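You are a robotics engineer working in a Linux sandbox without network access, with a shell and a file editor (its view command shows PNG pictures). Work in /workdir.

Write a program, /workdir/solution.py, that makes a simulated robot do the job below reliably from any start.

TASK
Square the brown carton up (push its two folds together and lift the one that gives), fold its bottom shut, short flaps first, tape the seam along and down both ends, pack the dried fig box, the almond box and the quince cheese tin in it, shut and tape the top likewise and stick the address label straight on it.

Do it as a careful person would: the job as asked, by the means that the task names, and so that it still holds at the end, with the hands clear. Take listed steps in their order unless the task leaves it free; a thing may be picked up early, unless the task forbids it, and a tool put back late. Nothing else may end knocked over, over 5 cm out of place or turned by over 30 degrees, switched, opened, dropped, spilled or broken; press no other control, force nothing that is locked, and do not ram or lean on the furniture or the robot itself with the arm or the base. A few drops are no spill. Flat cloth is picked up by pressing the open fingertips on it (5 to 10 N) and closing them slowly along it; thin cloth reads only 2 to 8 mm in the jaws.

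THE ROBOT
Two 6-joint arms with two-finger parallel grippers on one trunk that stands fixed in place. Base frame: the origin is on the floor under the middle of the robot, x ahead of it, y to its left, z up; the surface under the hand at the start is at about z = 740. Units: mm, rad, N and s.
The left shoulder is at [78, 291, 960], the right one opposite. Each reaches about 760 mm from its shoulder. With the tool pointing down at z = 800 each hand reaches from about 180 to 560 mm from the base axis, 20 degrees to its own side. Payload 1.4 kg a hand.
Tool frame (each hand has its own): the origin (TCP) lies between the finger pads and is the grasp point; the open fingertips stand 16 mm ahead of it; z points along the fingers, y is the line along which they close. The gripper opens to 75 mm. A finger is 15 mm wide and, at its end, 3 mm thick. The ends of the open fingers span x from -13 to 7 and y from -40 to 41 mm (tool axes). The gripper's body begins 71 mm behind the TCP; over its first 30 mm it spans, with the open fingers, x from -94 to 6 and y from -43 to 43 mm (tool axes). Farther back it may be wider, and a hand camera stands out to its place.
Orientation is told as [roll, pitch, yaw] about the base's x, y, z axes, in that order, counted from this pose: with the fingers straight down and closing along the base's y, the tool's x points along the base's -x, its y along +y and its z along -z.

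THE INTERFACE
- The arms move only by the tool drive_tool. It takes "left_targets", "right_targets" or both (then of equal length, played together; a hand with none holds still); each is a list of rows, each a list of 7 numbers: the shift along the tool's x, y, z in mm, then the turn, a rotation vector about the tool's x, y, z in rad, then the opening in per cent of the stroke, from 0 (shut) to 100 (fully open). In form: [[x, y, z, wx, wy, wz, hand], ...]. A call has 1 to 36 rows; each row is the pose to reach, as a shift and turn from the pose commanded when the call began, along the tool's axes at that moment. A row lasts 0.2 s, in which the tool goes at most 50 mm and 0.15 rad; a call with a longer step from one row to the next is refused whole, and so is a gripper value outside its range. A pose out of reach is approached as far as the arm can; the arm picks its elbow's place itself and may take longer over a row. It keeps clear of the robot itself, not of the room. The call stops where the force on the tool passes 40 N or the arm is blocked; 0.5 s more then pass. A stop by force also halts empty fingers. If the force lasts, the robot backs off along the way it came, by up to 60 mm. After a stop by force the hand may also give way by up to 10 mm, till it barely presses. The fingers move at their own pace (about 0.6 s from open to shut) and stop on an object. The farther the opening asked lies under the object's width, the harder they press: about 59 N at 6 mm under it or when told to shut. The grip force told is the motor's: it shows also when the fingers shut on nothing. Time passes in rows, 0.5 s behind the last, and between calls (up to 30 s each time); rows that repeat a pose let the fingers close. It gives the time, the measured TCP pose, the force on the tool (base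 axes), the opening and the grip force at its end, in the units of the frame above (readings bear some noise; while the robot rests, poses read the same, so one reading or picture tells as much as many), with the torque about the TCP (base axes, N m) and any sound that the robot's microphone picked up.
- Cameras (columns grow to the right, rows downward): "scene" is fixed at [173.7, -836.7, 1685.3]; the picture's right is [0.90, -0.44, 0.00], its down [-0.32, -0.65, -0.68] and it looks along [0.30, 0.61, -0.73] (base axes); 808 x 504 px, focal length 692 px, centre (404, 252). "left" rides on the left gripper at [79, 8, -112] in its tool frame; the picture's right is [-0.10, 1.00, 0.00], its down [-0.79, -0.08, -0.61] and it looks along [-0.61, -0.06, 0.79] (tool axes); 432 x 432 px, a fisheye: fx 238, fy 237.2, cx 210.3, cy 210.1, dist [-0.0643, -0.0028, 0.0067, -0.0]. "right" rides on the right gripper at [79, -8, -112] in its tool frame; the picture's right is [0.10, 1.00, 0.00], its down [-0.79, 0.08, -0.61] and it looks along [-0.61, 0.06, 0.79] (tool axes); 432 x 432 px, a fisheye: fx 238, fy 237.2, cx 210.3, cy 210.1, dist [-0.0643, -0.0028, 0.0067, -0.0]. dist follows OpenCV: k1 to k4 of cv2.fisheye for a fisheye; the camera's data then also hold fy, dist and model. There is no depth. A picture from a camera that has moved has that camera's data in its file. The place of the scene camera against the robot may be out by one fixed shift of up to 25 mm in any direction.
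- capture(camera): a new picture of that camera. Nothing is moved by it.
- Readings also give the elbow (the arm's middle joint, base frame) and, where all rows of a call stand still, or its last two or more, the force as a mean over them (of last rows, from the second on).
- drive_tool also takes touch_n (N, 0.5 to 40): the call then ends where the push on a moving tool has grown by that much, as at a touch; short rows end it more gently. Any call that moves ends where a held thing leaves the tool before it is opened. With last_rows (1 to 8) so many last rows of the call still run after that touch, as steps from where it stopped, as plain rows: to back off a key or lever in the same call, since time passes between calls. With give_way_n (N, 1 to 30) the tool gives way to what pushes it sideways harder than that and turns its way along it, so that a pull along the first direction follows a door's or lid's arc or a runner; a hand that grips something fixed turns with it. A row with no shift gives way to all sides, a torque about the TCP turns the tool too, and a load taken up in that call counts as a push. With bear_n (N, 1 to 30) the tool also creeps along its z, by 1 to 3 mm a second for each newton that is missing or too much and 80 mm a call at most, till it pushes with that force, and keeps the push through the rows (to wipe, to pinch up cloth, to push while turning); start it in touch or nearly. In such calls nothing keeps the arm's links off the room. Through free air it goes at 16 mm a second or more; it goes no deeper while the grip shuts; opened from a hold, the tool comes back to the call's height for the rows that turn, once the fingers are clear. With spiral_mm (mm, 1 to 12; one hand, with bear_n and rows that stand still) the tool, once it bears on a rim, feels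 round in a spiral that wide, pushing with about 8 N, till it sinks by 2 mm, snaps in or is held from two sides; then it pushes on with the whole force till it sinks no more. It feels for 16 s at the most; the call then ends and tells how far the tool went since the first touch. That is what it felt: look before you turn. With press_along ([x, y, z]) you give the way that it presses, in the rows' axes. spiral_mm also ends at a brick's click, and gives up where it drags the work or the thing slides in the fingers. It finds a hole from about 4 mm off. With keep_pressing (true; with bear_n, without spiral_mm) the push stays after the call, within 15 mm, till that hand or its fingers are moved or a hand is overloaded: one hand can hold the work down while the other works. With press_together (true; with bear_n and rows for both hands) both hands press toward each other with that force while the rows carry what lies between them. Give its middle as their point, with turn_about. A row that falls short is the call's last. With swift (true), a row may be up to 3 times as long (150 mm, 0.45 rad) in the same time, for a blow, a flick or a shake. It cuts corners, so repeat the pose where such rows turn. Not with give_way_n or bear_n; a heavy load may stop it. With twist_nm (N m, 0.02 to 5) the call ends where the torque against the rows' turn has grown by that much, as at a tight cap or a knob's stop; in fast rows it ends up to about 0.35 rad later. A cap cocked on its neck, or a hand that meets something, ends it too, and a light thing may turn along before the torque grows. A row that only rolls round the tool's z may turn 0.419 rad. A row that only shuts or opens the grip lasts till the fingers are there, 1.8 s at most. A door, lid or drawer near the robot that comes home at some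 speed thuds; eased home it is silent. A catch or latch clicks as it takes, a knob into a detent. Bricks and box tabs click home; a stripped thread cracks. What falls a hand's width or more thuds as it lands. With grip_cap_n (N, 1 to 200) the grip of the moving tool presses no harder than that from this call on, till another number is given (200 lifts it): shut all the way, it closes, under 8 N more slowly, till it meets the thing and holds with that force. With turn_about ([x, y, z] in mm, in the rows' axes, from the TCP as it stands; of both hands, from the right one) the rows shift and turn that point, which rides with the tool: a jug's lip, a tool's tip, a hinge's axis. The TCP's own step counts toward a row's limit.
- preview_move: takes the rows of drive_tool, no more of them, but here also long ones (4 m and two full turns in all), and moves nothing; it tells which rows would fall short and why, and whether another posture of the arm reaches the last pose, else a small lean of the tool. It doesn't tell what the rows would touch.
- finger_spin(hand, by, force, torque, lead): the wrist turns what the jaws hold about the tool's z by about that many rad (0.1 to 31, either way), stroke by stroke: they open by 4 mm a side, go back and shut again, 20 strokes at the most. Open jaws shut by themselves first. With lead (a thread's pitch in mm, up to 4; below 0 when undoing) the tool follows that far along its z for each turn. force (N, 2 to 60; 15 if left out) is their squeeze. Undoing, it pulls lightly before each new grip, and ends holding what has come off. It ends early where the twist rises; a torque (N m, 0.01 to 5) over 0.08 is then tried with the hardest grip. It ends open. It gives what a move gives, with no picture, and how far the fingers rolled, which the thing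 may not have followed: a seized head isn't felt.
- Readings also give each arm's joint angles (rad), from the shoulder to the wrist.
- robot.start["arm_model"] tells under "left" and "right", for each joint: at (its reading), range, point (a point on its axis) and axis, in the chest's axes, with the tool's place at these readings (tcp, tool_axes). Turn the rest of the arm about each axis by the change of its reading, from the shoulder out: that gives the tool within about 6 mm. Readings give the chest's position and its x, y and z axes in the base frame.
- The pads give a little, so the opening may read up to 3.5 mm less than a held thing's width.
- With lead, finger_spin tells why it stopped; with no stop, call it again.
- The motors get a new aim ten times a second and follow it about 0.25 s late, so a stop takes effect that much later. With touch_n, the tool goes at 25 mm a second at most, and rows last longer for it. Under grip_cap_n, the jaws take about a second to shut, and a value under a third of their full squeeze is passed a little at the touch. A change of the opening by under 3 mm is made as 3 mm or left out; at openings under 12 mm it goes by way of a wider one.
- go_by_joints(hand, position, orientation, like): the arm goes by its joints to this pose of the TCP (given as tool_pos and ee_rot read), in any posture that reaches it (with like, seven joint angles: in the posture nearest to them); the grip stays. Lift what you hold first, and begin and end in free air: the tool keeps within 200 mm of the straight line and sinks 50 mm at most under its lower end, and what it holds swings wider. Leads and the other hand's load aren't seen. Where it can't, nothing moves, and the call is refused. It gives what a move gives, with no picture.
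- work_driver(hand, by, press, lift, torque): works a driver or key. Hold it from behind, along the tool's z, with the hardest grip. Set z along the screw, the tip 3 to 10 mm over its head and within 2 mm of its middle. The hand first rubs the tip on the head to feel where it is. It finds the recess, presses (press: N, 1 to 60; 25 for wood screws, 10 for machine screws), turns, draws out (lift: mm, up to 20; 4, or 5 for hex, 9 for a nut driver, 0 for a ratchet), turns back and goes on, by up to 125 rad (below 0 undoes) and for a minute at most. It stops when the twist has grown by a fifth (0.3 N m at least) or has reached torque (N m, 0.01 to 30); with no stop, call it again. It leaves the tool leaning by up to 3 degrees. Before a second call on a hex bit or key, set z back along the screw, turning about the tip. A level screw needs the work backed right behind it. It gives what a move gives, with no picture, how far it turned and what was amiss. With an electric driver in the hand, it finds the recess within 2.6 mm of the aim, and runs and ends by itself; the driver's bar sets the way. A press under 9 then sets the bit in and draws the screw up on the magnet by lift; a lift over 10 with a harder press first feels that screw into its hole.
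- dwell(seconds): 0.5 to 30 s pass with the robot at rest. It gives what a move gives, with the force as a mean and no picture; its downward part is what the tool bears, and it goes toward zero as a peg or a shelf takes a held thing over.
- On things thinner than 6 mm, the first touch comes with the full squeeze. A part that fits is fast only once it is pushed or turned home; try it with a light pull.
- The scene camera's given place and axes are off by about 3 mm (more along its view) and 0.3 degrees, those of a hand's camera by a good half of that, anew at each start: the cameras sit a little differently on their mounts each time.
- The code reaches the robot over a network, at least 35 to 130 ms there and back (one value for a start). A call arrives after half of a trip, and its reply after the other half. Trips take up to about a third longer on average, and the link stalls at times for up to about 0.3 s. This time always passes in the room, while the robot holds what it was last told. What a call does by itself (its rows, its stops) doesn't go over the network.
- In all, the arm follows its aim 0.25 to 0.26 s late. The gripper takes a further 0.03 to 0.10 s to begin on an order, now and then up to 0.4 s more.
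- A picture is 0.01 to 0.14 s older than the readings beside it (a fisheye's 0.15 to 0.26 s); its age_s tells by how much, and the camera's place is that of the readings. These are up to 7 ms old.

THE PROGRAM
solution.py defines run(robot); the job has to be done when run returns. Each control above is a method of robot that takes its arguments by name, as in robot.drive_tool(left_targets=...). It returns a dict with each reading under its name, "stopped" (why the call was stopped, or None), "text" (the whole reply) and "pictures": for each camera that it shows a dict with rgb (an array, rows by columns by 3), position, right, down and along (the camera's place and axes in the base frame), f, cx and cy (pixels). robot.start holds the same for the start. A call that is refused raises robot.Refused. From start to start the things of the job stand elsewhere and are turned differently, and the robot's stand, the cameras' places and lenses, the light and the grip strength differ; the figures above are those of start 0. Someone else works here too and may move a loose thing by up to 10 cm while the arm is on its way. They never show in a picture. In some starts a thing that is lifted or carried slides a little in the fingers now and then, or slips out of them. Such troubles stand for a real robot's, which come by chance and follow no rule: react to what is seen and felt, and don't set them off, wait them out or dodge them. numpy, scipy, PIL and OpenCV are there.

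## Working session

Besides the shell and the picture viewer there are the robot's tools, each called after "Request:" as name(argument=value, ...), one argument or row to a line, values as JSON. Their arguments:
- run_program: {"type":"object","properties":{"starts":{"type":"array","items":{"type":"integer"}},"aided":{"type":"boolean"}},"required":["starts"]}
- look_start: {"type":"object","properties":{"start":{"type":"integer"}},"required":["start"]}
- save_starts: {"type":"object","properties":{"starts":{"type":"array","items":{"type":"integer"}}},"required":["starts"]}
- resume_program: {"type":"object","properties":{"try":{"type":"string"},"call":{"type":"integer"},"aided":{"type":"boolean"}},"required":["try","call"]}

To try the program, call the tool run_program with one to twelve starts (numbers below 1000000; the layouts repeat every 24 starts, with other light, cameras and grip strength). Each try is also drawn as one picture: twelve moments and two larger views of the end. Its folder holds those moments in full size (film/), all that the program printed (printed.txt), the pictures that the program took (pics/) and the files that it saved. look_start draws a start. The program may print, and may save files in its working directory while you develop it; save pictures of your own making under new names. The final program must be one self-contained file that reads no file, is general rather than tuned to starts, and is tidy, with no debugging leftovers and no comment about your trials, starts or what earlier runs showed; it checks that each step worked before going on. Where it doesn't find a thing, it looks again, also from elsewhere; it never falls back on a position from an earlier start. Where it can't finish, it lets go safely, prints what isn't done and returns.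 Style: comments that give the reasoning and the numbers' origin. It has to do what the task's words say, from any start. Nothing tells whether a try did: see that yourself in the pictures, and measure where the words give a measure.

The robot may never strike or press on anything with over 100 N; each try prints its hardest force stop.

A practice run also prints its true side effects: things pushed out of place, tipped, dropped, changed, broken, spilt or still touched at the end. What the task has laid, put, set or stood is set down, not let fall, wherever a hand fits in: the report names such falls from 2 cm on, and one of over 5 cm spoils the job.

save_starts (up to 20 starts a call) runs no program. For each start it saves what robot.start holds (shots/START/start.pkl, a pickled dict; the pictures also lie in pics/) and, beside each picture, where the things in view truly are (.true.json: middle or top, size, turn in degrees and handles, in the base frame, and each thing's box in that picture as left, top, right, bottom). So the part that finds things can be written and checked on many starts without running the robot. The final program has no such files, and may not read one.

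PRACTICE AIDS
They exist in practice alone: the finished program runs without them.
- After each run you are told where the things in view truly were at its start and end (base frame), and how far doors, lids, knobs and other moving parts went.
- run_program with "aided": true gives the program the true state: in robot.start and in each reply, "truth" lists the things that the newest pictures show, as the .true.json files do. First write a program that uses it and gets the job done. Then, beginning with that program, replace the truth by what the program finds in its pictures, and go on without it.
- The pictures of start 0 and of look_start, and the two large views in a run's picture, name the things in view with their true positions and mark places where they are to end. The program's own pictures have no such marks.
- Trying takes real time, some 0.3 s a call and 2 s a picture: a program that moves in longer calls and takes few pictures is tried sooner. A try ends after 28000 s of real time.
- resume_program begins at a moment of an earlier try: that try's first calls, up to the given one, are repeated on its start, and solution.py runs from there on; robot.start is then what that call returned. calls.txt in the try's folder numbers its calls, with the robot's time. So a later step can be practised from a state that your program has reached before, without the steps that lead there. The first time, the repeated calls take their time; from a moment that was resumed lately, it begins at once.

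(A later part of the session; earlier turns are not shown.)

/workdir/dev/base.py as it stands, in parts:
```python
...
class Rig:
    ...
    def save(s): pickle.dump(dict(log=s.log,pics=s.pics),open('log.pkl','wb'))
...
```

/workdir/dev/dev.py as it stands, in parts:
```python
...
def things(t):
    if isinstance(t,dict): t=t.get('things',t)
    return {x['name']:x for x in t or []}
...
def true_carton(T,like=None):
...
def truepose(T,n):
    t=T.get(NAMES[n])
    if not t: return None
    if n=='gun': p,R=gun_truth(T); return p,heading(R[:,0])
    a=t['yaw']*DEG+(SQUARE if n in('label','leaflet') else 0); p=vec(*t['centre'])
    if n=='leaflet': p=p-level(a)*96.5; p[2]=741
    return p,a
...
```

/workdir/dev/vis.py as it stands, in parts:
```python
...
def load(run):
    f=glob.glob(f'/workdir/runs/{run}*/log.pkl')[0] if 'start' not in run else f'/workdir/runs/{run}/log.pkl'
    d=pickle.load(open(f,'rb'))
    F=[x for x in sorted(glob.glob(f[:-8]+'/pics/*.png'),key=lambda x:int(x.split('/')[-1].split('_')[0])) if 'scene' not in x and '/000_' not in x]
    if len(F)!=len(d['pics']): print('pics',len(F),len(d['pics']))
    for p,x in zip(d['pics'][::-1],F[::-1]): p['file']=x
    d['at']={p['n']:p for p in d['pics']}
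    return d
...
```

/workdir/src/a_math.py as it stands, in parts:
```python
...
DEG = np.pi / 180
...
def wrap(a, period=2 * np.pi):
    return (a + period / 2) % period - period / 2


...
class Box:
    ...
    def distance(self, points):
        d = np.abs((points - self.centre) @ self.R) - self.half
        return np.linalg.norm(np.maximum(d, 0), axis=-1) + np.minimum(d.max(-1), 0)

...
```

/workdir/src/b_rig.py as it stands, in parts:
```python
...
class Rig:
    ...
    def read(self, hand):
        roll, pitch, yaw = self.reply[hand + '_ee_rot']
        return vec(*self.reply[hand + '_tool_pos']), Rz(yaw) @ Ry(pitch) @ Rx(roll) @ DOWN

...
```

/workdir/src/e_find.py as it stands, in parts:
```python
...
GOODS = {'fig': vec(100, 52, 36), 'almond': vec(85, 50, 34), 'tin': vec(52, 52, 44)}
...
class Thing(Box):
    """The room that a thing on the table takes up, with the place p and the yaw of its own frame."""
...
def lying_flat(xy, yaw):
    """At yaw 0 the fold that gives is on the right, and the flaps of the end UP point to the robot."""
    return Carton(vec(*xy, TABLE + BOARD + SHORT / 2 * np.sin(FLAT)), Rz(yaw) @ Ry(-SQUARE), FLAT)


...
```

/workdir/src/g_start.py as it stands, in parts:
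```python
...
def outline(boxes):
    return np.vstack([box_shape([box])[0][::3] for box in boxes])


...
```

```bash
cd /workdir; dev/L 074_start1 'hold_beside.*#66' 200 | head -20; sed -n '/^def search_carton/,/^def calibrate/p' src/e_find.py; grep -n "^def \|^class " src/e_find.py src/d_eye.py
```

```text
 hold_beside (([452 170 918] R . [0 1 -5]) ([450 202 905] R . [0 0 0]) ([451 189 850] R . [0 -4 0]) ([449 215 850] R . [0 0 0])) t=1595 #668
 choose l 0.96 (15 -16d 0d 60d)
 >> #673 t=1606 right hand out of reach, approached as far as the arm can : row 1 (row 1: the arm would meet the other arm; short by 6.0 mm and 0.017 rad)
 !!RETRY row 1 (row 1: the arm would meet the other arm; short by 6.0 mm and 0.017 rad)
 >> #675 t=1612 heard : snap
 choose l 0.91 (-15d -15d -135d 1)
 [#679 l] c=[465 -104 797] yaw 3.5 skew 93 UP n90 l90 f90 r90 m82 s0.86 | err [2 -3 0] [-0.3 -0.1 0.1] sk0 -0 -2 -0 -1
 [#679 l] NO FIT | true c=[482 -104 797] yaw 3.4 skew 92 UP n90 l92 f90 r91
Stopped: the right arm finds no free way.
put right gun@[416 -591]33 t=1624 #680
Stopped: the right arm finds no free way.
return_gun t=1624 #680
 put right gun@[416 -591]33 t=1624 #680
Stopped: the right arm finds no free way.
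put right gun@[416 -591]33 t=1624 #680
Stopped: the right arm finds no free way.
Not done: tape the top; stick the label on; put the tape gun back; clear the hands
END t=1624 calls 680 cpu 180
def search_carton(picture, c, reach, turn, step, spread, count=3):
    """The best fit among the poses that a grid around c suggests."""
    grid = sweep(picture, 'brown', box_shape(c.boxes()), c.p, reach, turn, step, count)
    blur = 0.6 * step * picture.data['f'] / norm(c.p - picture.p)
    return max((fit_carton(picture, c.but(p=c.p + vec(*x[:2], 0), R=Rz(x[2]) @ c.R), spread, max(blur, 3)) for x in grid),
               key=lambda fit: fit.score)


def swing(sightings, wall):
    """The angle of this upper flap that best fits the pictures, each of which comes with the carton as it shows it."""
    def score(picture, c, angle):
        points, tangents, flap = box_shape([c.bent(wall, angle).panels()[UP, wall]])
        seen = visible(picture, 'brown', points, tangents, c.boxes([(UP, wall)]) + flap)
        uv, normal, weight = picture.trace(points[seen], tangents[seen])
        return weight @ (np.exp(-picture.misses('brown', uv, normal)[1] / 8) - 0.35) - 2 * abs(angle - c.flaps[UP, wall])

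    return max(np.arange(-15, 160, 3) * DEG, key=lambda angle: sum(score(*sighting, angle) for sighting in sightings))


def refit(picture, c):
    return fit_carton(picture, c, np.multiply(leeway(c, 0.06, 0.06), 0.6), 3)


def leeway(c, skew, flaps):
    """How far the carton may be off when it was last seen or set down. A shut or flat one keeps its shape."""
    rigid = min(c.flaps[UP, w] for w in WALLS) > 85 * DEG or c.skew < 2 * FLAT
    return [6, 6, 2, 0.012, 0.012, 0.04] + ([] if rigid else [skew] + [flaps] * 4)


def best_fit(picture, shapes, give, reach, turn, step):
    """The best fit of these shapes. If that is poor, the carton may have been moved, and a grid around it is tried."""
    fit = max((fit_carton(picture, k, leeway(k, *give), 6) for k in shapes), key=lambda fit: fit.score)
    if fit.share < 0.72:
        wide = max((search_carton(picture, k, reach, turn, step, leeway(k, *give)) for k in shapes[:1] + shapes[2::3]),
                   key=lambda fit: fit.score)
        fit = wide if wide.score > 1.15 * max(fit.score, 0) + 5 else fit
    return fit


def carton_near(picture, c):
    """The carton in a close view, or None if it is not about where and as it was."""
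    fit = best_fit(picture, [c.levelled()], (0.015, 0.03), 42, 0.15, 7)
    return fit if fit.matched > 50 and fit.share > 0.5 else None


def carton_in(picture, c, flaps=()):
    """The carton in a view of all of it, up to 11 cm from c, or None. The named flaps may stand at any angle."""
    c, shapes = c.levelled(), []
    if max(c.flaps.values()) < 60 * DEG:      # till a flap is folded in, nothing holds it square
        shapes = ([c.but(skew=skew * DEG) for skew in (72, 84, 96)] if c.R[2, 2] > 0.7 else
                  [c.raised(skew * DEG) for skew in (2, 25, 45, 65, 85)])
    fit = best_fit(picture, [c] + shapes, (0.07, 0.06), 110, 0.6, 10)
    for wall in flaps:
        fit = refit(picture, fit.carton.bent(wall, swing([(picture, fit.carton)], wall)))
    return fit if fit.matched > 60 and fit.share > 0.52 else None


# ---------------------------------------------------------------- calibration

# How far the readings are out, as found on the flat carton: joints, the arm's base, the camera's mount. The last
# row is what no such constant explains, and differs from posture to posture.
ERRORS = np.r_[vec(0.8, 0.8, 0.8, 4, 1.8, 1.8) * DEG, [10] * 3, [1.5] * 3, [0.2 * DEG] * 3]
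SCATTER = vec(0.1, 0.12, 0.12, 0.2, 0.15, 0.12) * DEG
ROUGH = vec(15, 15, 15, 0.07, 0.07, 0.07)


CELL = 10
CELLS = np.moveaxis(np.mgrid[100:900:CELL, -900:900:CELL, TABLE:TABLE + 1], 0, -1)[:, :, 0]


def plan_view(pictures, colour):
    """For each cell of the table: the pictures that show this colour there, less those that show another."""
    votes = np.zeros(CELLS.shape[:2], np.float32)
    for picture in pictures:
        pixels = picture.pixels(picture.project(CELLS))
        steep = np.linalg.norm(CELLS - picture.p, axis=-1) < 3 * (picture.p[2] - TABLE)
        votes += (2.0 * picture.mask(colour)[pixels] - 1) * picture.free[pixels] * steep
    return votes


def flat_guess(pictures):
    """The flat carton's outline laid over the plan view where it covers most card."""
    votes, best = np.clip(plan_view(pictures, 'card'), -1, 1), []
    near = np.moveaxis(np.mgrid[-23:24, -23:24, 0:1], 0, -1)[:, :, 0] * CELL
    for yaw in np.arange(0, 180, 5) * DEG:
        inside = Box(NOTHING, Rz(yaw), (2 * RIM, LONG + SHORT, 1)).distance(near) < 0
        cover = cv2.filter2D(votes, -1, inside.astype(np.float32), borderType=cv2.BORDER_CONSTANT)
        best.append((cover.max(), yaw, CELLS.reshape(-1, 3)[cover.argmax()]))
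    cover, yaw, p = max(best, key=lambda item: item[0])
    return lying_flat(p[:2], yaw) if cover > 200 else None


def table_top(pictures):
    """The robot stands square to the table, so its edges are where the rows and columns of wooden cells end."""
    wood = plan_view(pictures, 'wood') > 1
    x = CELLS[wood.sum(1) > 25, 0, 0]
    y = CELLS[0, wood[CELLS[:, 0, 0] < 600].sum(0) > 6, 1]
    return Box(((x.min() + 1000) / 2, (y.min() + y.max()) / 2, TABLE), np.eye(3), (1000 - x.min(), np.ptp(y), 2000))


def good(fits):
    return [(picture, fit) for picture, fit in fits if fit.matched > 50 and fit.share > 0.5]


def calibrate(arms, sightings):
src/e_find.py:9:def ring(radius, height, count=36):
src/e_find.py:14:def lines(*corners):
src/e_find.py:21:def solid(centre, size):
src/e_find.py:25:def joined(*shapes):
src/e_find.py:30:def placed(shape, p, R):
src/e_find.py:34:class Kind:
src/e_find.py:56:class Thing(Box):
src/e_find.py:68:def fit_thing(picture, name, p, R, spread=(6, 6, 1.5, 0.005, 0.005, 0.12), blur=4.0):
src/e_find.py:75:def guesses(picture, name):
src/e_find.py:89:def locate(pictures, name, last=None):
src/e_find.py:104:def lying_flat(xy, yaw):
src/e_find.py:109:def fit_carton(picture, c, spread, blur=4.0):
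src/e_find.py:121:def search_carton(picture, c, reach, turn, step, spread, count=3):
src/e_find.py:129:def swing(sightings, wall):
src/e_find.py:140:def refit(picture, c):
src/e_find.py:144:def leeway(c, skew, flaps):
src/e_find.py:150:def best_fit(picture, shapes, give, reach, turn, step):
src/e_find.py:160:def carton_near(picture, c):
src/e_find.py:166:def carton_in(picture, c, flaps=()):
src/e_find.py:191:def plan_view(pictures, colour):
src/e_find.py:201:def flat_guess(pictures):
src/e_find.py:213:def table_top(pictures):
src/e_find.py:221:def good(fits):
src/e_find.py:225:def calibrate(arms, sightings):
src/e_find.py:259:def calibrate_on_carton(arms, pictures):
src/d_eye.py:8:class Picture:
src/d_eye.py:132:def cast(origin, rays, boxes):
src/d_eye.py:144:def visible(picture, colour, points, tangents, solids):
src/d_eye.py:160:def box_shape(boxes):
src/d_eye.py:173:def sweep(picture, colour, shape, pivot, reach, turn, step, count=3):
src/d_eye.py:195:def refine(picture, colour, shape, x, spread, blur=4.0, tries=6):
src/d_eye.py:225:class Fit:
```

```bash
cd /workdir; dev/L 074_start2 '^survey' 220 | sed -n '1,40p' | grep -v "^ \[#.*c=" ; sed -n 1,103p src/e_find.py; ls runs/074_start2/pics | sed -n '14,26p'
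```

```text
survey t=0 #0
 gauge [8. -0. -0.] carton carton@[484 -73] 62 table x>270 y -670..610 fig@[371 201]58 almond@[472 250]81 tin@[419 -245]-0 label@[551 263]-3 gun@[527 -387]11 leaflet@[714 -8]-9
== mark survey call 47 t=74 cpu 11
park_gun t=74 #47
 take right gun ([-95 -28 -6] R) t=74 #47
 [#51] gun@[523 -389]11 err [-1.8 -0.9 -0.5] 0.6
 put right gun@[418 -586]35 t=94 #54
set_aside almond .. t=103 #61
 choose l -2.68 (almond@[472 250]81 ([-23 0 17] R))
 take left almond ([-23 0 17] R) t=103 #61
 [#65] almond@[472 253]82 err [0.8 -2. -0.3] -0.1
 !!RETRY the almond is not in the left hand
 choose l -2.56 (almond@[472 253]82 ([-23 3 16] R))
 take left almond ([-23 3 16] R) t=129 #74
 [#79] almond@[473 253]82 err [1.1 -2.2 -0.6] 0.2
 !!RETRY the almond is not in the left hand
 choose l -2.62 (almond@[473 253]82 ([-23 3 16] R))
 take left almond ([-23 3 16] R) t=153 #87
 [#92] almond@[473 255]82 err [1.2 -0.3 -0.7] 0.3
 !!RETRY the almond is not in the left hand
 choose l -2.76 (almond@[473 255]82 ([-19 3 17] R))
 take left almond ([-19 3 17] R) t=178 #101
 [#106] almond@[473 257]82 err [1.7 2. -0.8] 0.3
 STOP #108 stopped in row 1 (left hand): the force on the tool passed its limit at 40 N (the readings are from after the 
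 !!RETRY the almond is not in the left hand
 choose l -2.81 (almond@[473 257]82 ([-19 3 17] R))
 take left almond ([-19 3 17] R) t=201 #114
 [#119] almond@[472 257]82 err [1. 2.5 -0.6] 0.5
 !!RETRY the almond is not in the left hand
Stopped: the almond is not in the left hand.
== mark open call 130 t=236 cpu 17
return_gun t=236 #130
 take right gun ([-95 -28 -6] R) t=236 #130
 [#133] gun@[418 -585]35 err [-0.3 -0.2 0.3] 0.8
 put right gun@[523 -389]11 t=245 #136


# ---------------------------------------------------------------- finding things

GOODS = {'fig': vec(100, 52, 36), 'almond': vec(85, 50, 34), 'tin': vec(52, 52, 44)}
LABEL = vec(114, 76, 0.2)


def ring(radius, height, count=36):
    out = Rz(np.arange(count) * 2 * np.pi / count)
    return out[..., 0] * radius + Z * height, out[..., 1] * radius * 2 * np.pi / count, []


def lines(*corners):
    """The edge points of a run of straight lines."""
    legs = [(a, b, int(norm(b - a) / 7)) for a, b in zip(corners, corners[1:])]
    return (np.vstack([a + np.outer((np.arange(n) + 0.5) / n, b - a) for a, b, n in legs]),
            np.vstack([np.tile((b - a) / n, (n, 1)) for a, b, n in legs]), [])


def solid(centre, size):
    return box_shape([Box(centre, np.eye(3), size)])


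def joined(*shapes):
    points, tangents, solids = zip(*shapes)
    return np.vstack(points), np.vstack(tangents), sum(solids, [])


def placed(shape, p, R):
    return p + shape[0] @ R.T, shape[1] @ R.T, [Box(p + R @ b.centre, R @ b.R, 2 * b.half) for b in shape[2]]


class Kind:
    """A thing's colour and outline in its own frame, the height of that frame as it stands, and the room it takes."""

    def __init__(self, colour, shape, height, turn, room):
        self.colour, self.shape, self.height, self.turn, self.room = colour, shape, TABLE + height, turn, room


# Sizes as measured in the pictures. `turn` is how far each way a thing has to be turned to try all its poses. The
# label's x points from its free end into the feeder; the gun's frame lies in its hub, with x to its front and z up.
KINDS = {
    'fig': Kind('purple', solid(NOTHING, GOODS['fig']), 18, SQUARE, (NOTHING, GOODS['fig'])),
    'almond': Kind('green', solid(NOTHING, GOODS['almond']), 17, SQUARE, (NOTHING, GOODS['almond'])),
    'tin': Kind('yellow', ring(26, 22, 24), 22, 0, (NOTHING, GOODS['tin'])),
    'label': Kind('white', lines(*(LABEL * (x, y, 0) / 2 for x, y in ((1, 1), (1, -1), (-1, -1), (-1, 1), (1, 1)))),
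                  75, SQUARE, (vec(14, 0, -36), (144, 120, 78))),
    'gun': Kind('red', joined(ring(37.5, 25), solid(vec(-125, -27, 0), (127, 21, 24))), 29, np.pi,
                (vec(-36.5, -10.5, 0), (310, 130, 58))),
    'leaflet': Kind('white', lines(vec(45, 210, 90), vec(0, 210, 0), vec(0, -210, 0), vec(45, -210, 90)), 1, 0.7,
                    (vec(97, 0, 132), (194, 420, 266))),
}


class Thing(Box):
    """The room that a thing on the table takes up, with the place p and the yaw of its own frame."""

    def __init__(self, name, p, yaw):
        centre, size = KINDS[name].room
        super().__init__(p + Rz(yaw) @ centre, Rz(yaw), size)
        self.name, self.p, self.yaw = name, p, yaw

    def at(self, p, yaw):
        return Thing(self.name, p, yaw)


def fit_thing(picture, name, p, R, spread=(6, 6, 1.5, 0.005, 0.005, 0.12), blur=4.0):
    kind = KINDS[name]
    fit = refine(picture, kind.colour, lambda x: placed(kind.shape, p + x[:3], rot(x[3:]) @ R), np.zeros(6), spread, blur)
    fit.pose = p + fit.x[:3], rot(fit.x[3:]) @ R
    return fit


def guesses(picture, name):
    """Poses of a thing on the table that roughly explain the patches of its colour."""
    kind = KINDS[name]
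    if name == 'leaflet':     # it runs into the wall's white, so all of the table's back is searched
        starts = [(vec(750, 0, kind.height), 260, 20)]
    else:
        top = kind.height + kind.shape[0][:, 2].mean()
        patches = [picture.onto(outline[::3, 0], top) for outline in picture.blobs(kind.colour)[:8]]
        starts = [(vec(*patch.mean(0)[:2], kind.height), 15, 5) for patch in patches
                  if 30 < np.ptp(patch, axis=0).max() < 190 and norm(patch.mean(0)[:2]) < 1000][:4]
    return [(p + vec(*x[:2], 0), Rz(x[2])) for p, reach, step in starts
            for x in sweep(picture, kind.colour, placed(kind.shape, p, np.eye(3)), p, reach, kind.turn, step, 2)]


def locate(pictures, name, last=None):
    """The thing where the pictures agree best, or None. last is where it was seen before."""
    kind = KINDS[name]
    known = [(vec(*last.p[:2], kind.height), last.R)] if last else []
    fits = [fit_thing(picture, name, *pose, blur=5) for picture in pictures for pose in known + guesses(picture, name)]
    enough = len(kind.shape[0]) * (0.1 if kind.shape[2] else 0.3)       # a solid hides two thirds of its edges
    fits = [fit for fit in fits if fit.matched > enough and fit.share > (0.5 if last else 0.6)]
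    if not fits:
        return None
    agree = lambda a: [b for b in fits if norm(a.pose[0] - b.pose[0]) < 15]
    best = max(max(map(agree, fits), key=lambda group: sum(fit.score for fit in group)), key=lambda fit: fit.score)
    p, yaw = best.pose[0], heading(best.pose[1][:, 0])
    return Thing(name, p, yaw if name == 'gun' else wrap(yaw, np.pi))


017_right.png
021_right.json
021_right.png
024_right.json
024_right.png
029_right.json
029_right.png
033_left.json
033_left.png
037_left.json
037_left.png
040_left.json
040_left.png
```

```bash
cd /workdir; export OMP_NUM_THREADS=1; ls runs/074_start2/pics | grep png | sed -n '14,24p' | tr '\n' ' '; ls shots | tr '\n' ' '; cat dev/layouts.py | head -30; python3 - <<'E'
from PIL import Image
import glob
a=Image.open('/workdir/runs/074_start2/pics/065_left.png').resize((700,700)); b=Image.open(glob.glob('/workdir/runs/074_start2/pics/*_left.png')[0]).resize((700,700))
fs=sorted(glob.glob('/workdir/runs/074_start2/pics/*_left.png')); b=Image.open(fs[7]).resize((700,700))
s=Image.new('RGB',(1400,700)); s.paste(a,(0,0)); s.paste(b,(700,0)); s.save('/workdir/v/s.png')
E
```

```text
045_left.png 049_left.png 052_left.png 057_left.png 062_right.png 070_right.png 080_left.png 091_right.png 097_left.png 107_right.png 113_left.png 0 1 10 11 12 13 14 15 16 17 18 19 2 20 21 22 23 3 4 5 6 7 8 9 exec(open('/workdir/dev/v3.py').read().split("if __name__")[0])
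import json
def layout(s):
    T={}
    for f in sorted(glob.glob(f'/workdir/shots/{s}/pics/*.true.json')): T.update(things(json.load(open(f))))
    for f in glob.glob(f'/workdir/runs/059_start{s}/log.pkl')+glob.glob(f'/workdir/runs/06[01]_start{s}/log.pkl'):
        d=pickle.load(open(f,'rb'))
        for p in d['pics'][:14]: T={**things(p['truth']),**T}
    return T
if __name__=='__main__':
  for s in range(24):
    T=layout(s); c=true_carton(T,lying_flat((0,0),-1.5) if s==13 else None); out=f'{s:2d} c {c.p[:2].round()} {c.yaw/DEG:.0f}'
    for n in ('label','gun','tin','fig','almond'):
        tp=truepose(T,n)
        if tp is None: out+=f' {n} ?'; continue
        out+=f' {n} {tp[0][0]:.0f},{tp[0][1]:.0f},{wrap(tp[1],np.pi)/DEG:.0f}'
        if n=='label': C=Thing(n,tp[0],Rz(wrap(tp[1],np.pi))).corners(); out+=f' (x>{C[:,0].min():.0f} y>{C[:,1].min():.0f})'
    print(out)Traceback (most recent call last):
  File "<stdin>", line 3, in <module>
    fp = builtins.open(filename, "rb")
FileNotFoundError: [Errno 2] No such file or directory: '/workdir/runs/074_start2/pics/065_left.png'
```

View /workdir/v/s.png

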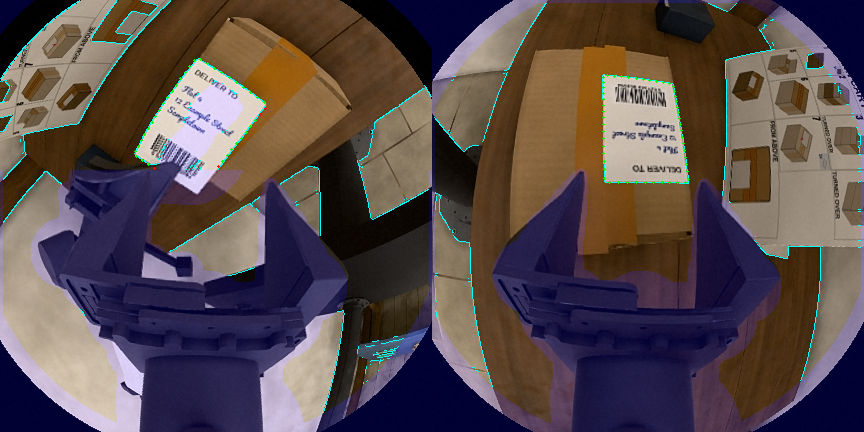

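```bash
cd /workdir; export OMP_NUM_THREADS=1; python3 - <<'E'
from PIL import Image
s=Image.new('RGB',(1296,432))
for i,n in enumerate(('080','097','057')): s.paste(Image.open(f'/workdir/runs/074_start2/pics/{n}_left.png'),(432*i,0))
s.save('/workdir/v/s.png')
E
cat dev/fake.py | head -90
```

```text
# offline stand-in: follows commands exactly; perception = the model's own state. usage: fake.py [layout ...]
import sys,pickle,glob,json,numpy as np,time
src=open('/workdir/solution.py').read(); ns={}; exec(src,ns); globals().update(ns)
def clear_of(balls, boxes): return min([float((b.distance(balls[0]) - balls[1]).min()) for b in boxes], default=1e3)
def apart(a, b):
    (ca, ra), (cb, rb) = a, b
    d2 = (ca ** 2).sum(-1)[..., :, None] + (cb ** 2).sum(-1)[..., None, :] - 2 * ca @ np.swapaxes(cb, -1, -2)
    return float((np.sqrt(np.maximum(d2, 0)) - ra[:, None] - rb).min())
class Fake:
    Refused=RuntimeError
    def __init__(s,k,st=None):
        s.start=pickle.load(open(f'/workdir/shots/{k}/start.pkl','rb')); s.r={k:v for k,v in s.start.items()}
        if st:
            for h in HANDS: s.put(h,*st['arm'][h]['sent'])
            s.start=dict(s.r)
    def put(s,h,p,R): s.r[h+'_tool_pos']=list(p); s.r[h+'_ee_rot']=list(Rotation.from_matrix(R@DOWN).as_euler('xyz'))
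    def drive_tool(s,**kw):
        for h in HANDS:
            t=kw.get(h+'_targets')
            if t is None: continue
            t=np.array(t); d=np.diff(np.vstack([np.zeros(7),t]),axis=0)
            if np.linalg.norm(d[:,:3],axis=1).max()>50 or np.linalg.norm(d[:,3:6],axis=1).max()>.15: print('TOO LONG ROW',h,np.linalg.norm(d[:,:3],axis=1).max(),np.linalg.norm(d[:,3:6],axis=1).max())
            e=s.r[h+'_ee_rot']; R=Rz(e[2])@Ry(e[1])@Rx(e[0])@DOWN; s.put(h,s.r[h+'_tool_pos']+R@t[-1,:3],R@rot(t[-1,3:6])); n=len(t); s.r[h+'_grip_width']=t[-1,6]*.75
        s.r['time']+=n*.2+.6; s.r['stopped']=None; return dict(s.r)
    def go_by_joints(s,**k): return dict(s.r)
    def dwell(s,seconds): s.r['time']+=seconds; return dict(s.r)
play=ns['Rig'].play
def where():
    f=sys._getframe(2)
    while f.f_code.co_name in('w','go','move','roll','shift','travel','come','settle','grip_flap','leave_flap'): f=f.f_back
    return f'{f.f_code.co_name}:{f.f_lineno}'
def checked(g,rows,**kw):
    q={h:g.arm[h].joints(np.array([r[0] for r in rows[h]]),np.array([r[1] for r in rows[h]])) if h in rows else g.arm[h].joints(*g.arm[h].aim) for h in HANDS}
    b={h:g.arm[h].balls(q[h],rows[h][-1][2] if h in rows else None) for h in HANDS}; ap=apart(b['left'],b['right'])
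    m={h[0]:round(g.arm[h].reach(np.array([r[0] for r in rows[h]]),np.array([r[1] for r in rows[h]]),np.array([r[3] for r in rows[h]])),2) for h in rows}
    held=[a.holding for a in g.arm.values()]
    ob={h[0]:min((round(clear_of(b[h],[t])),k) for k,t in list(g.things.items()) if k not in held and (k!=G.get('taking'))) for h in rows}
    st={h[0]:round(clear_of((b[h][0][...,:-2,:]-g.arm[h].shift,b[h][1][:-2]),[STAND])) for h in rows}
    if ap<24 or min(m.values())<.02 or min(ob.values())[0]<3 or min(st.values())<3: print(f'   !! t={g.reply["time"]:.0f} {where()} apart {ap:.0f} reach {m} obst {ob} stand {st}')
    return play(g,rows,**kw)
ns['Rig'].play=checked; ns['DRY']=True; ns['Rig'].check_grip=lambda *a:None
class _F:
    share=1
    def __init__(s,c): s.carton,s.score=(c.but(skew=87*DEG) if c.skew<SQUARE and c.flaps[UP,'right']>.5 else c),c.skew
ns['Rig'].miss=lambda *a:np.zeros(3)
def _find(g,h,n): G['taking']=n; return g.things[n]
ns.update(snap=lambda *a:None,carton_in=lambda p,c,*a:_F(c),carton_near=lambda p,c,*a:_F(c),find=_find,measure_grip=lambda *a:None,swing=lambda s,w:s[0][1].flaps[UP,w],refit=lambda p,c:_F(c),taped=lambda g:[g.touched.clear()],show=lambda *a:None)
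ns['label_in']=lambda p,P,R,*a:(P,heading(R[:,0]))
if 'dry_hooks' in ns: ns['dry_hooks']()
np.set_printoptions(suppress=True,precision=2,linewidth=200); ns['hooks'](); G['quiet']='-q' in sys.argv
args=[a for a in sys.argv[1:] if a[0]!='-']
for k in args or [None]:
    st=ns['ST']
    if k: print('=========',k); st=pickle.load(open('/workdir/dev/surveys.pkl','rb'))[int(k)]
    st=pickle.loads(st); t0=time.process_time(); spy=ns['Spy'](Fake(k or 6,st)); G['depth']=0
    try: ns['exp'](ns['restore'](spy,st))
    except GiveUp as e: print('GIVEUP',e)
    print(f'sim {spy.t:.0f} cpu {time.process_time()-t0:.0f}')
```

View /workdir/v/s.png

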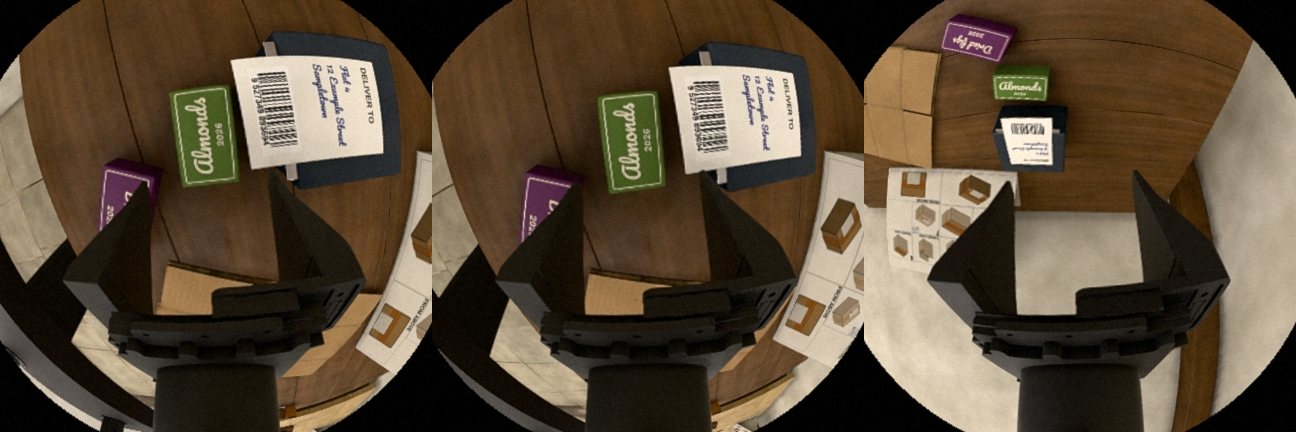

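```bash
cd /workdir; export OMP_NUM_THREADS=1; cat dev/mksurveys.py | head -20; cat > dev/lay2.py <<'E'
exec(open('dev/hb.py').read().split("if __name__")[0])
import json
def layout(s):
    T={}
    for f in sorted(glob.glob(f'/workdir/shots/{s}/pics/*.true.json')): T.update(things(json.load(open(f))))
    for f in glob.glob(f'/workdir/runs/05[9]_start{s}/log.pkl')+glob.glob(f'/workdir/runs/06[01]_start{s}/log.pkl')+glob.glob(f'/workdir/runs/07[34]_start{s}/log.pkl'):
        for p in pickle.load(open(f,'rb'))['pics'][:14]: T={**things(p['truth']),**T}
    return T
if __name__=='__main__':
  for s in range(24):
    T=layout(s); c=true_carton(T,lying_flat((0,0),-1.5) if s==13 else None); out=f'{s:2d} c {c.p[:2].round()} {c.yaw/DEG:.0f}'; th={}
    for n in ('label','gun','tin','fig','almond'):
        tp=truepose(T,n)
        if tp is None: out+=f' {n} ?'; continue
        out+=f' {n[0]} {tp[0][0]:.0f},{tp[0][1]:.0f},{wrap(tp[1],np.pi)/DEG:.0f}'; th[n]=Thing(n,tp[0],wrap(tp[1],2*np.pi if n=='gun' else np.pi))
    for n in GOODS:
        if n in th: out+=' |%s %.0f %s'%(n[0],*min((b.distance(outline([th[n]])).min(),k) for k,b in th.items() if k!=n))
    print(out)
E
python3 dev/lay2.py
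```

```text
exec(open('/workdir/dev/vis.py').read())
out={}
class R: n=0
for s in (0,1,2,3,4,5,6,7,8,9,10,13):
    d=load(f'059_start{s}'); arms={h:Arm(h) for h in HANDS}; pics=[picture(p,arms) for p in d['pics'][:14]]
    for h in HANDS: arms[h].wood=np.median([p.table_colour() for p in pics if p.hand==h],0)
    g=Rig.__new__(Rig); g.arm=arms; g.carton=calibrate_on_carton(arms,pics); g.table=table_top(pics); g.robot=R; g.reply={'time':0}
    g.things={n:locate([p for p in pics if p.hand==OWNER[n]],n) for n in KINDS}
    for h in HANDS: arms[h].sent=fk(h,SURVEY[-1]); arms[h].aim=arms[h].pose(SURVEY[-1]+arms[h].offset)
    print(s,'table x>%.0f y %.0f..%.0f'%(g.table.centre[0]-g.table.half[0],g.table.centre[1]-g.table.half[1],g.table.centre[1]+g.table.half[1]),' '.join(map(_fmt,g.things.values())))
    with contextlib.redirect_stdout(None): keep(g,'s')
    out[s]=LOG['marks'][-1][2]
pickle.dump(out,open('/workdir/dev/surveys.pkl','wb'))
 0 c [490. -80.] 0 l 595,250,0 g 548,-399,10 t 385,-335,-90 f 366,179,68 a 435,340,-50 |f 83 almond |a 57 label |t 7 gun
 1 c [403. -81.] 10 l 530,266,14 g 478,-329,25 t 252,-309,-74 f 284,257,46 a 436,194,87 |f 84 almond |a 14 label |t 29 gun
 2 c [475. -73.] 62 l 550,263,-4 g 516,-388,10 t 413,-243,77 f 366,202,60 a 463,255,82 |f 21 almond |a 0 label |t 72 gun
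 3 c [ 459. -153.] -18 l 486,229,31 g 543,-482,25 t 338,-350,75 f 381,88,5 a 359,218,-49 |f 49 label |a 25 label |t 115 gun
 4 c [374. -79.] -15 l 572,267,20 g 541,-368,-4 t 297,-309,67 f 434,231,-65 a 365,349,23 |f 54 label |a 60 fig |t 23 gun
 5 c [ 533. -124.] 31 l 651,280,5 g 689,-371,-13 t 409,-233,89 f 426,212,-62 a 483,339,-1 |f 49 almond |a 49 fig |t 81 gun
 6 c [ 490. -130.] 0 l 595,200,0 g 548,-449,10 t 385,-385,-90 f 353,113,-84 a 417,288,-80 |f 81 almond |a 81 fig |t 7 gun
 7 c [418. -51.] -6 l 542,301,-25 g 600,-356,5 t 341,-250,-82 f 354,251,77 a 325,392,-41 |f 40 almond |a 40 fig |t 58 gun
 8 c [490. -30.] 0 l 595,300,0 g 548,-349,10 t 385,-285,-90 f 466,405,14 a 386,232,-84 |f 36 label |a 92 fig |t 7 gun
 9 c [ 459. -101.] -1 l 593,296,0 g 630,-362,24 t 350,-302,81 f 446,145,-2 a 586,146,-34 |f 41 almond |a 41 fig |t 84 gun
10 c [ 363. -174.] 6 l 611,134,-5 g 611,-442,4 t 351,-393,80 f 484,162,-32 a 384,282,55 |f 15 label |a 74 fig |t 39 gun
11 c [457. -69.] 7 l 599,269,-2 gun ? t 313,-281,82 f 432,224,21 a 370,332,-76 |f 51 label |a 52 fig |t 444 fig
12 c [ 440. -130.] 0 l 545,200,0 gun ? t 335,-385,-90 f 420,107,-9 a 300,199,34 |f 20 label |a 65 fig |t 443 fig
13 c [446. -97.] -94 l 583,195,-17 g 496,-452,-14 t 321,-308,72 f 456,193,-76 a 374,364,57 |f 17 label |a 92 fig |t 15 gun
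14 c [464. -73.] 9 l 737,228,-8 g 674,-326,28 t 422,-341,-66 f 506,194,38 a 583,325,-32 |f 71 almond |a 62 label |t 27 gun
15 c [490. -80.] 0 l 595,250,0 gun ? t 385,-335,-90 f 384,175,-37 a 428,347,-14 |f 100 label |a 72 label |t 433 fig
16 c [433. -53.] -21 l 495,300,0 gun ? t 285,-285,-90 f 405,229,-87 a 285,340,-10 |f 7 label |a 62 fig |t 442 fig
17 c [ 490. -107.] -19 l 638,216,29 g 473,-445,12 t 336,-329,-78 f 412,169,-85 a 330,226,-88 |f 26 almond |a 27 fig |t 61 gun
18 c [472. -17.] 16 l 565,391,-34 gun ? t 307,-251,-59 f 408,274,-37 a 328,376,-17 |f 27 almond |a 27 fig |t 454 fig
19 c [470. -50.] -18 l 575,279,-14 gun ? t 392,-241,-82 f 418,212,-14 a 384,415,72 |f 33 label |a 119 fig |t 389 fig
20 c [414.   8.] -11 l 603,231,7 gun ? t 311,-310,87 f 347,316,75 a 505,294,-64 |f 86 almond |a -6 label |t 498 label
21 c [506. -55.] 32 l 631,281,-14 gun ? t 381,-275,-89 f 406,255,-26 a 493,441,-90 |f 100 label |a 84 label |t 459 fig
22 c [512. -53.] 30 l 631,255,31 gun ? t 378,-290,-80 f 455,219,-1 a 401,341,-88 |f 53 almond |a 53 fig |t 454 fig
23 c [461. -62.] 21 l 559,354,-20 gun ? t 339,-264,-63 f 345,255,-17 a 412,348,10 |f 42 almond |a 29 label |t 446 fig
```

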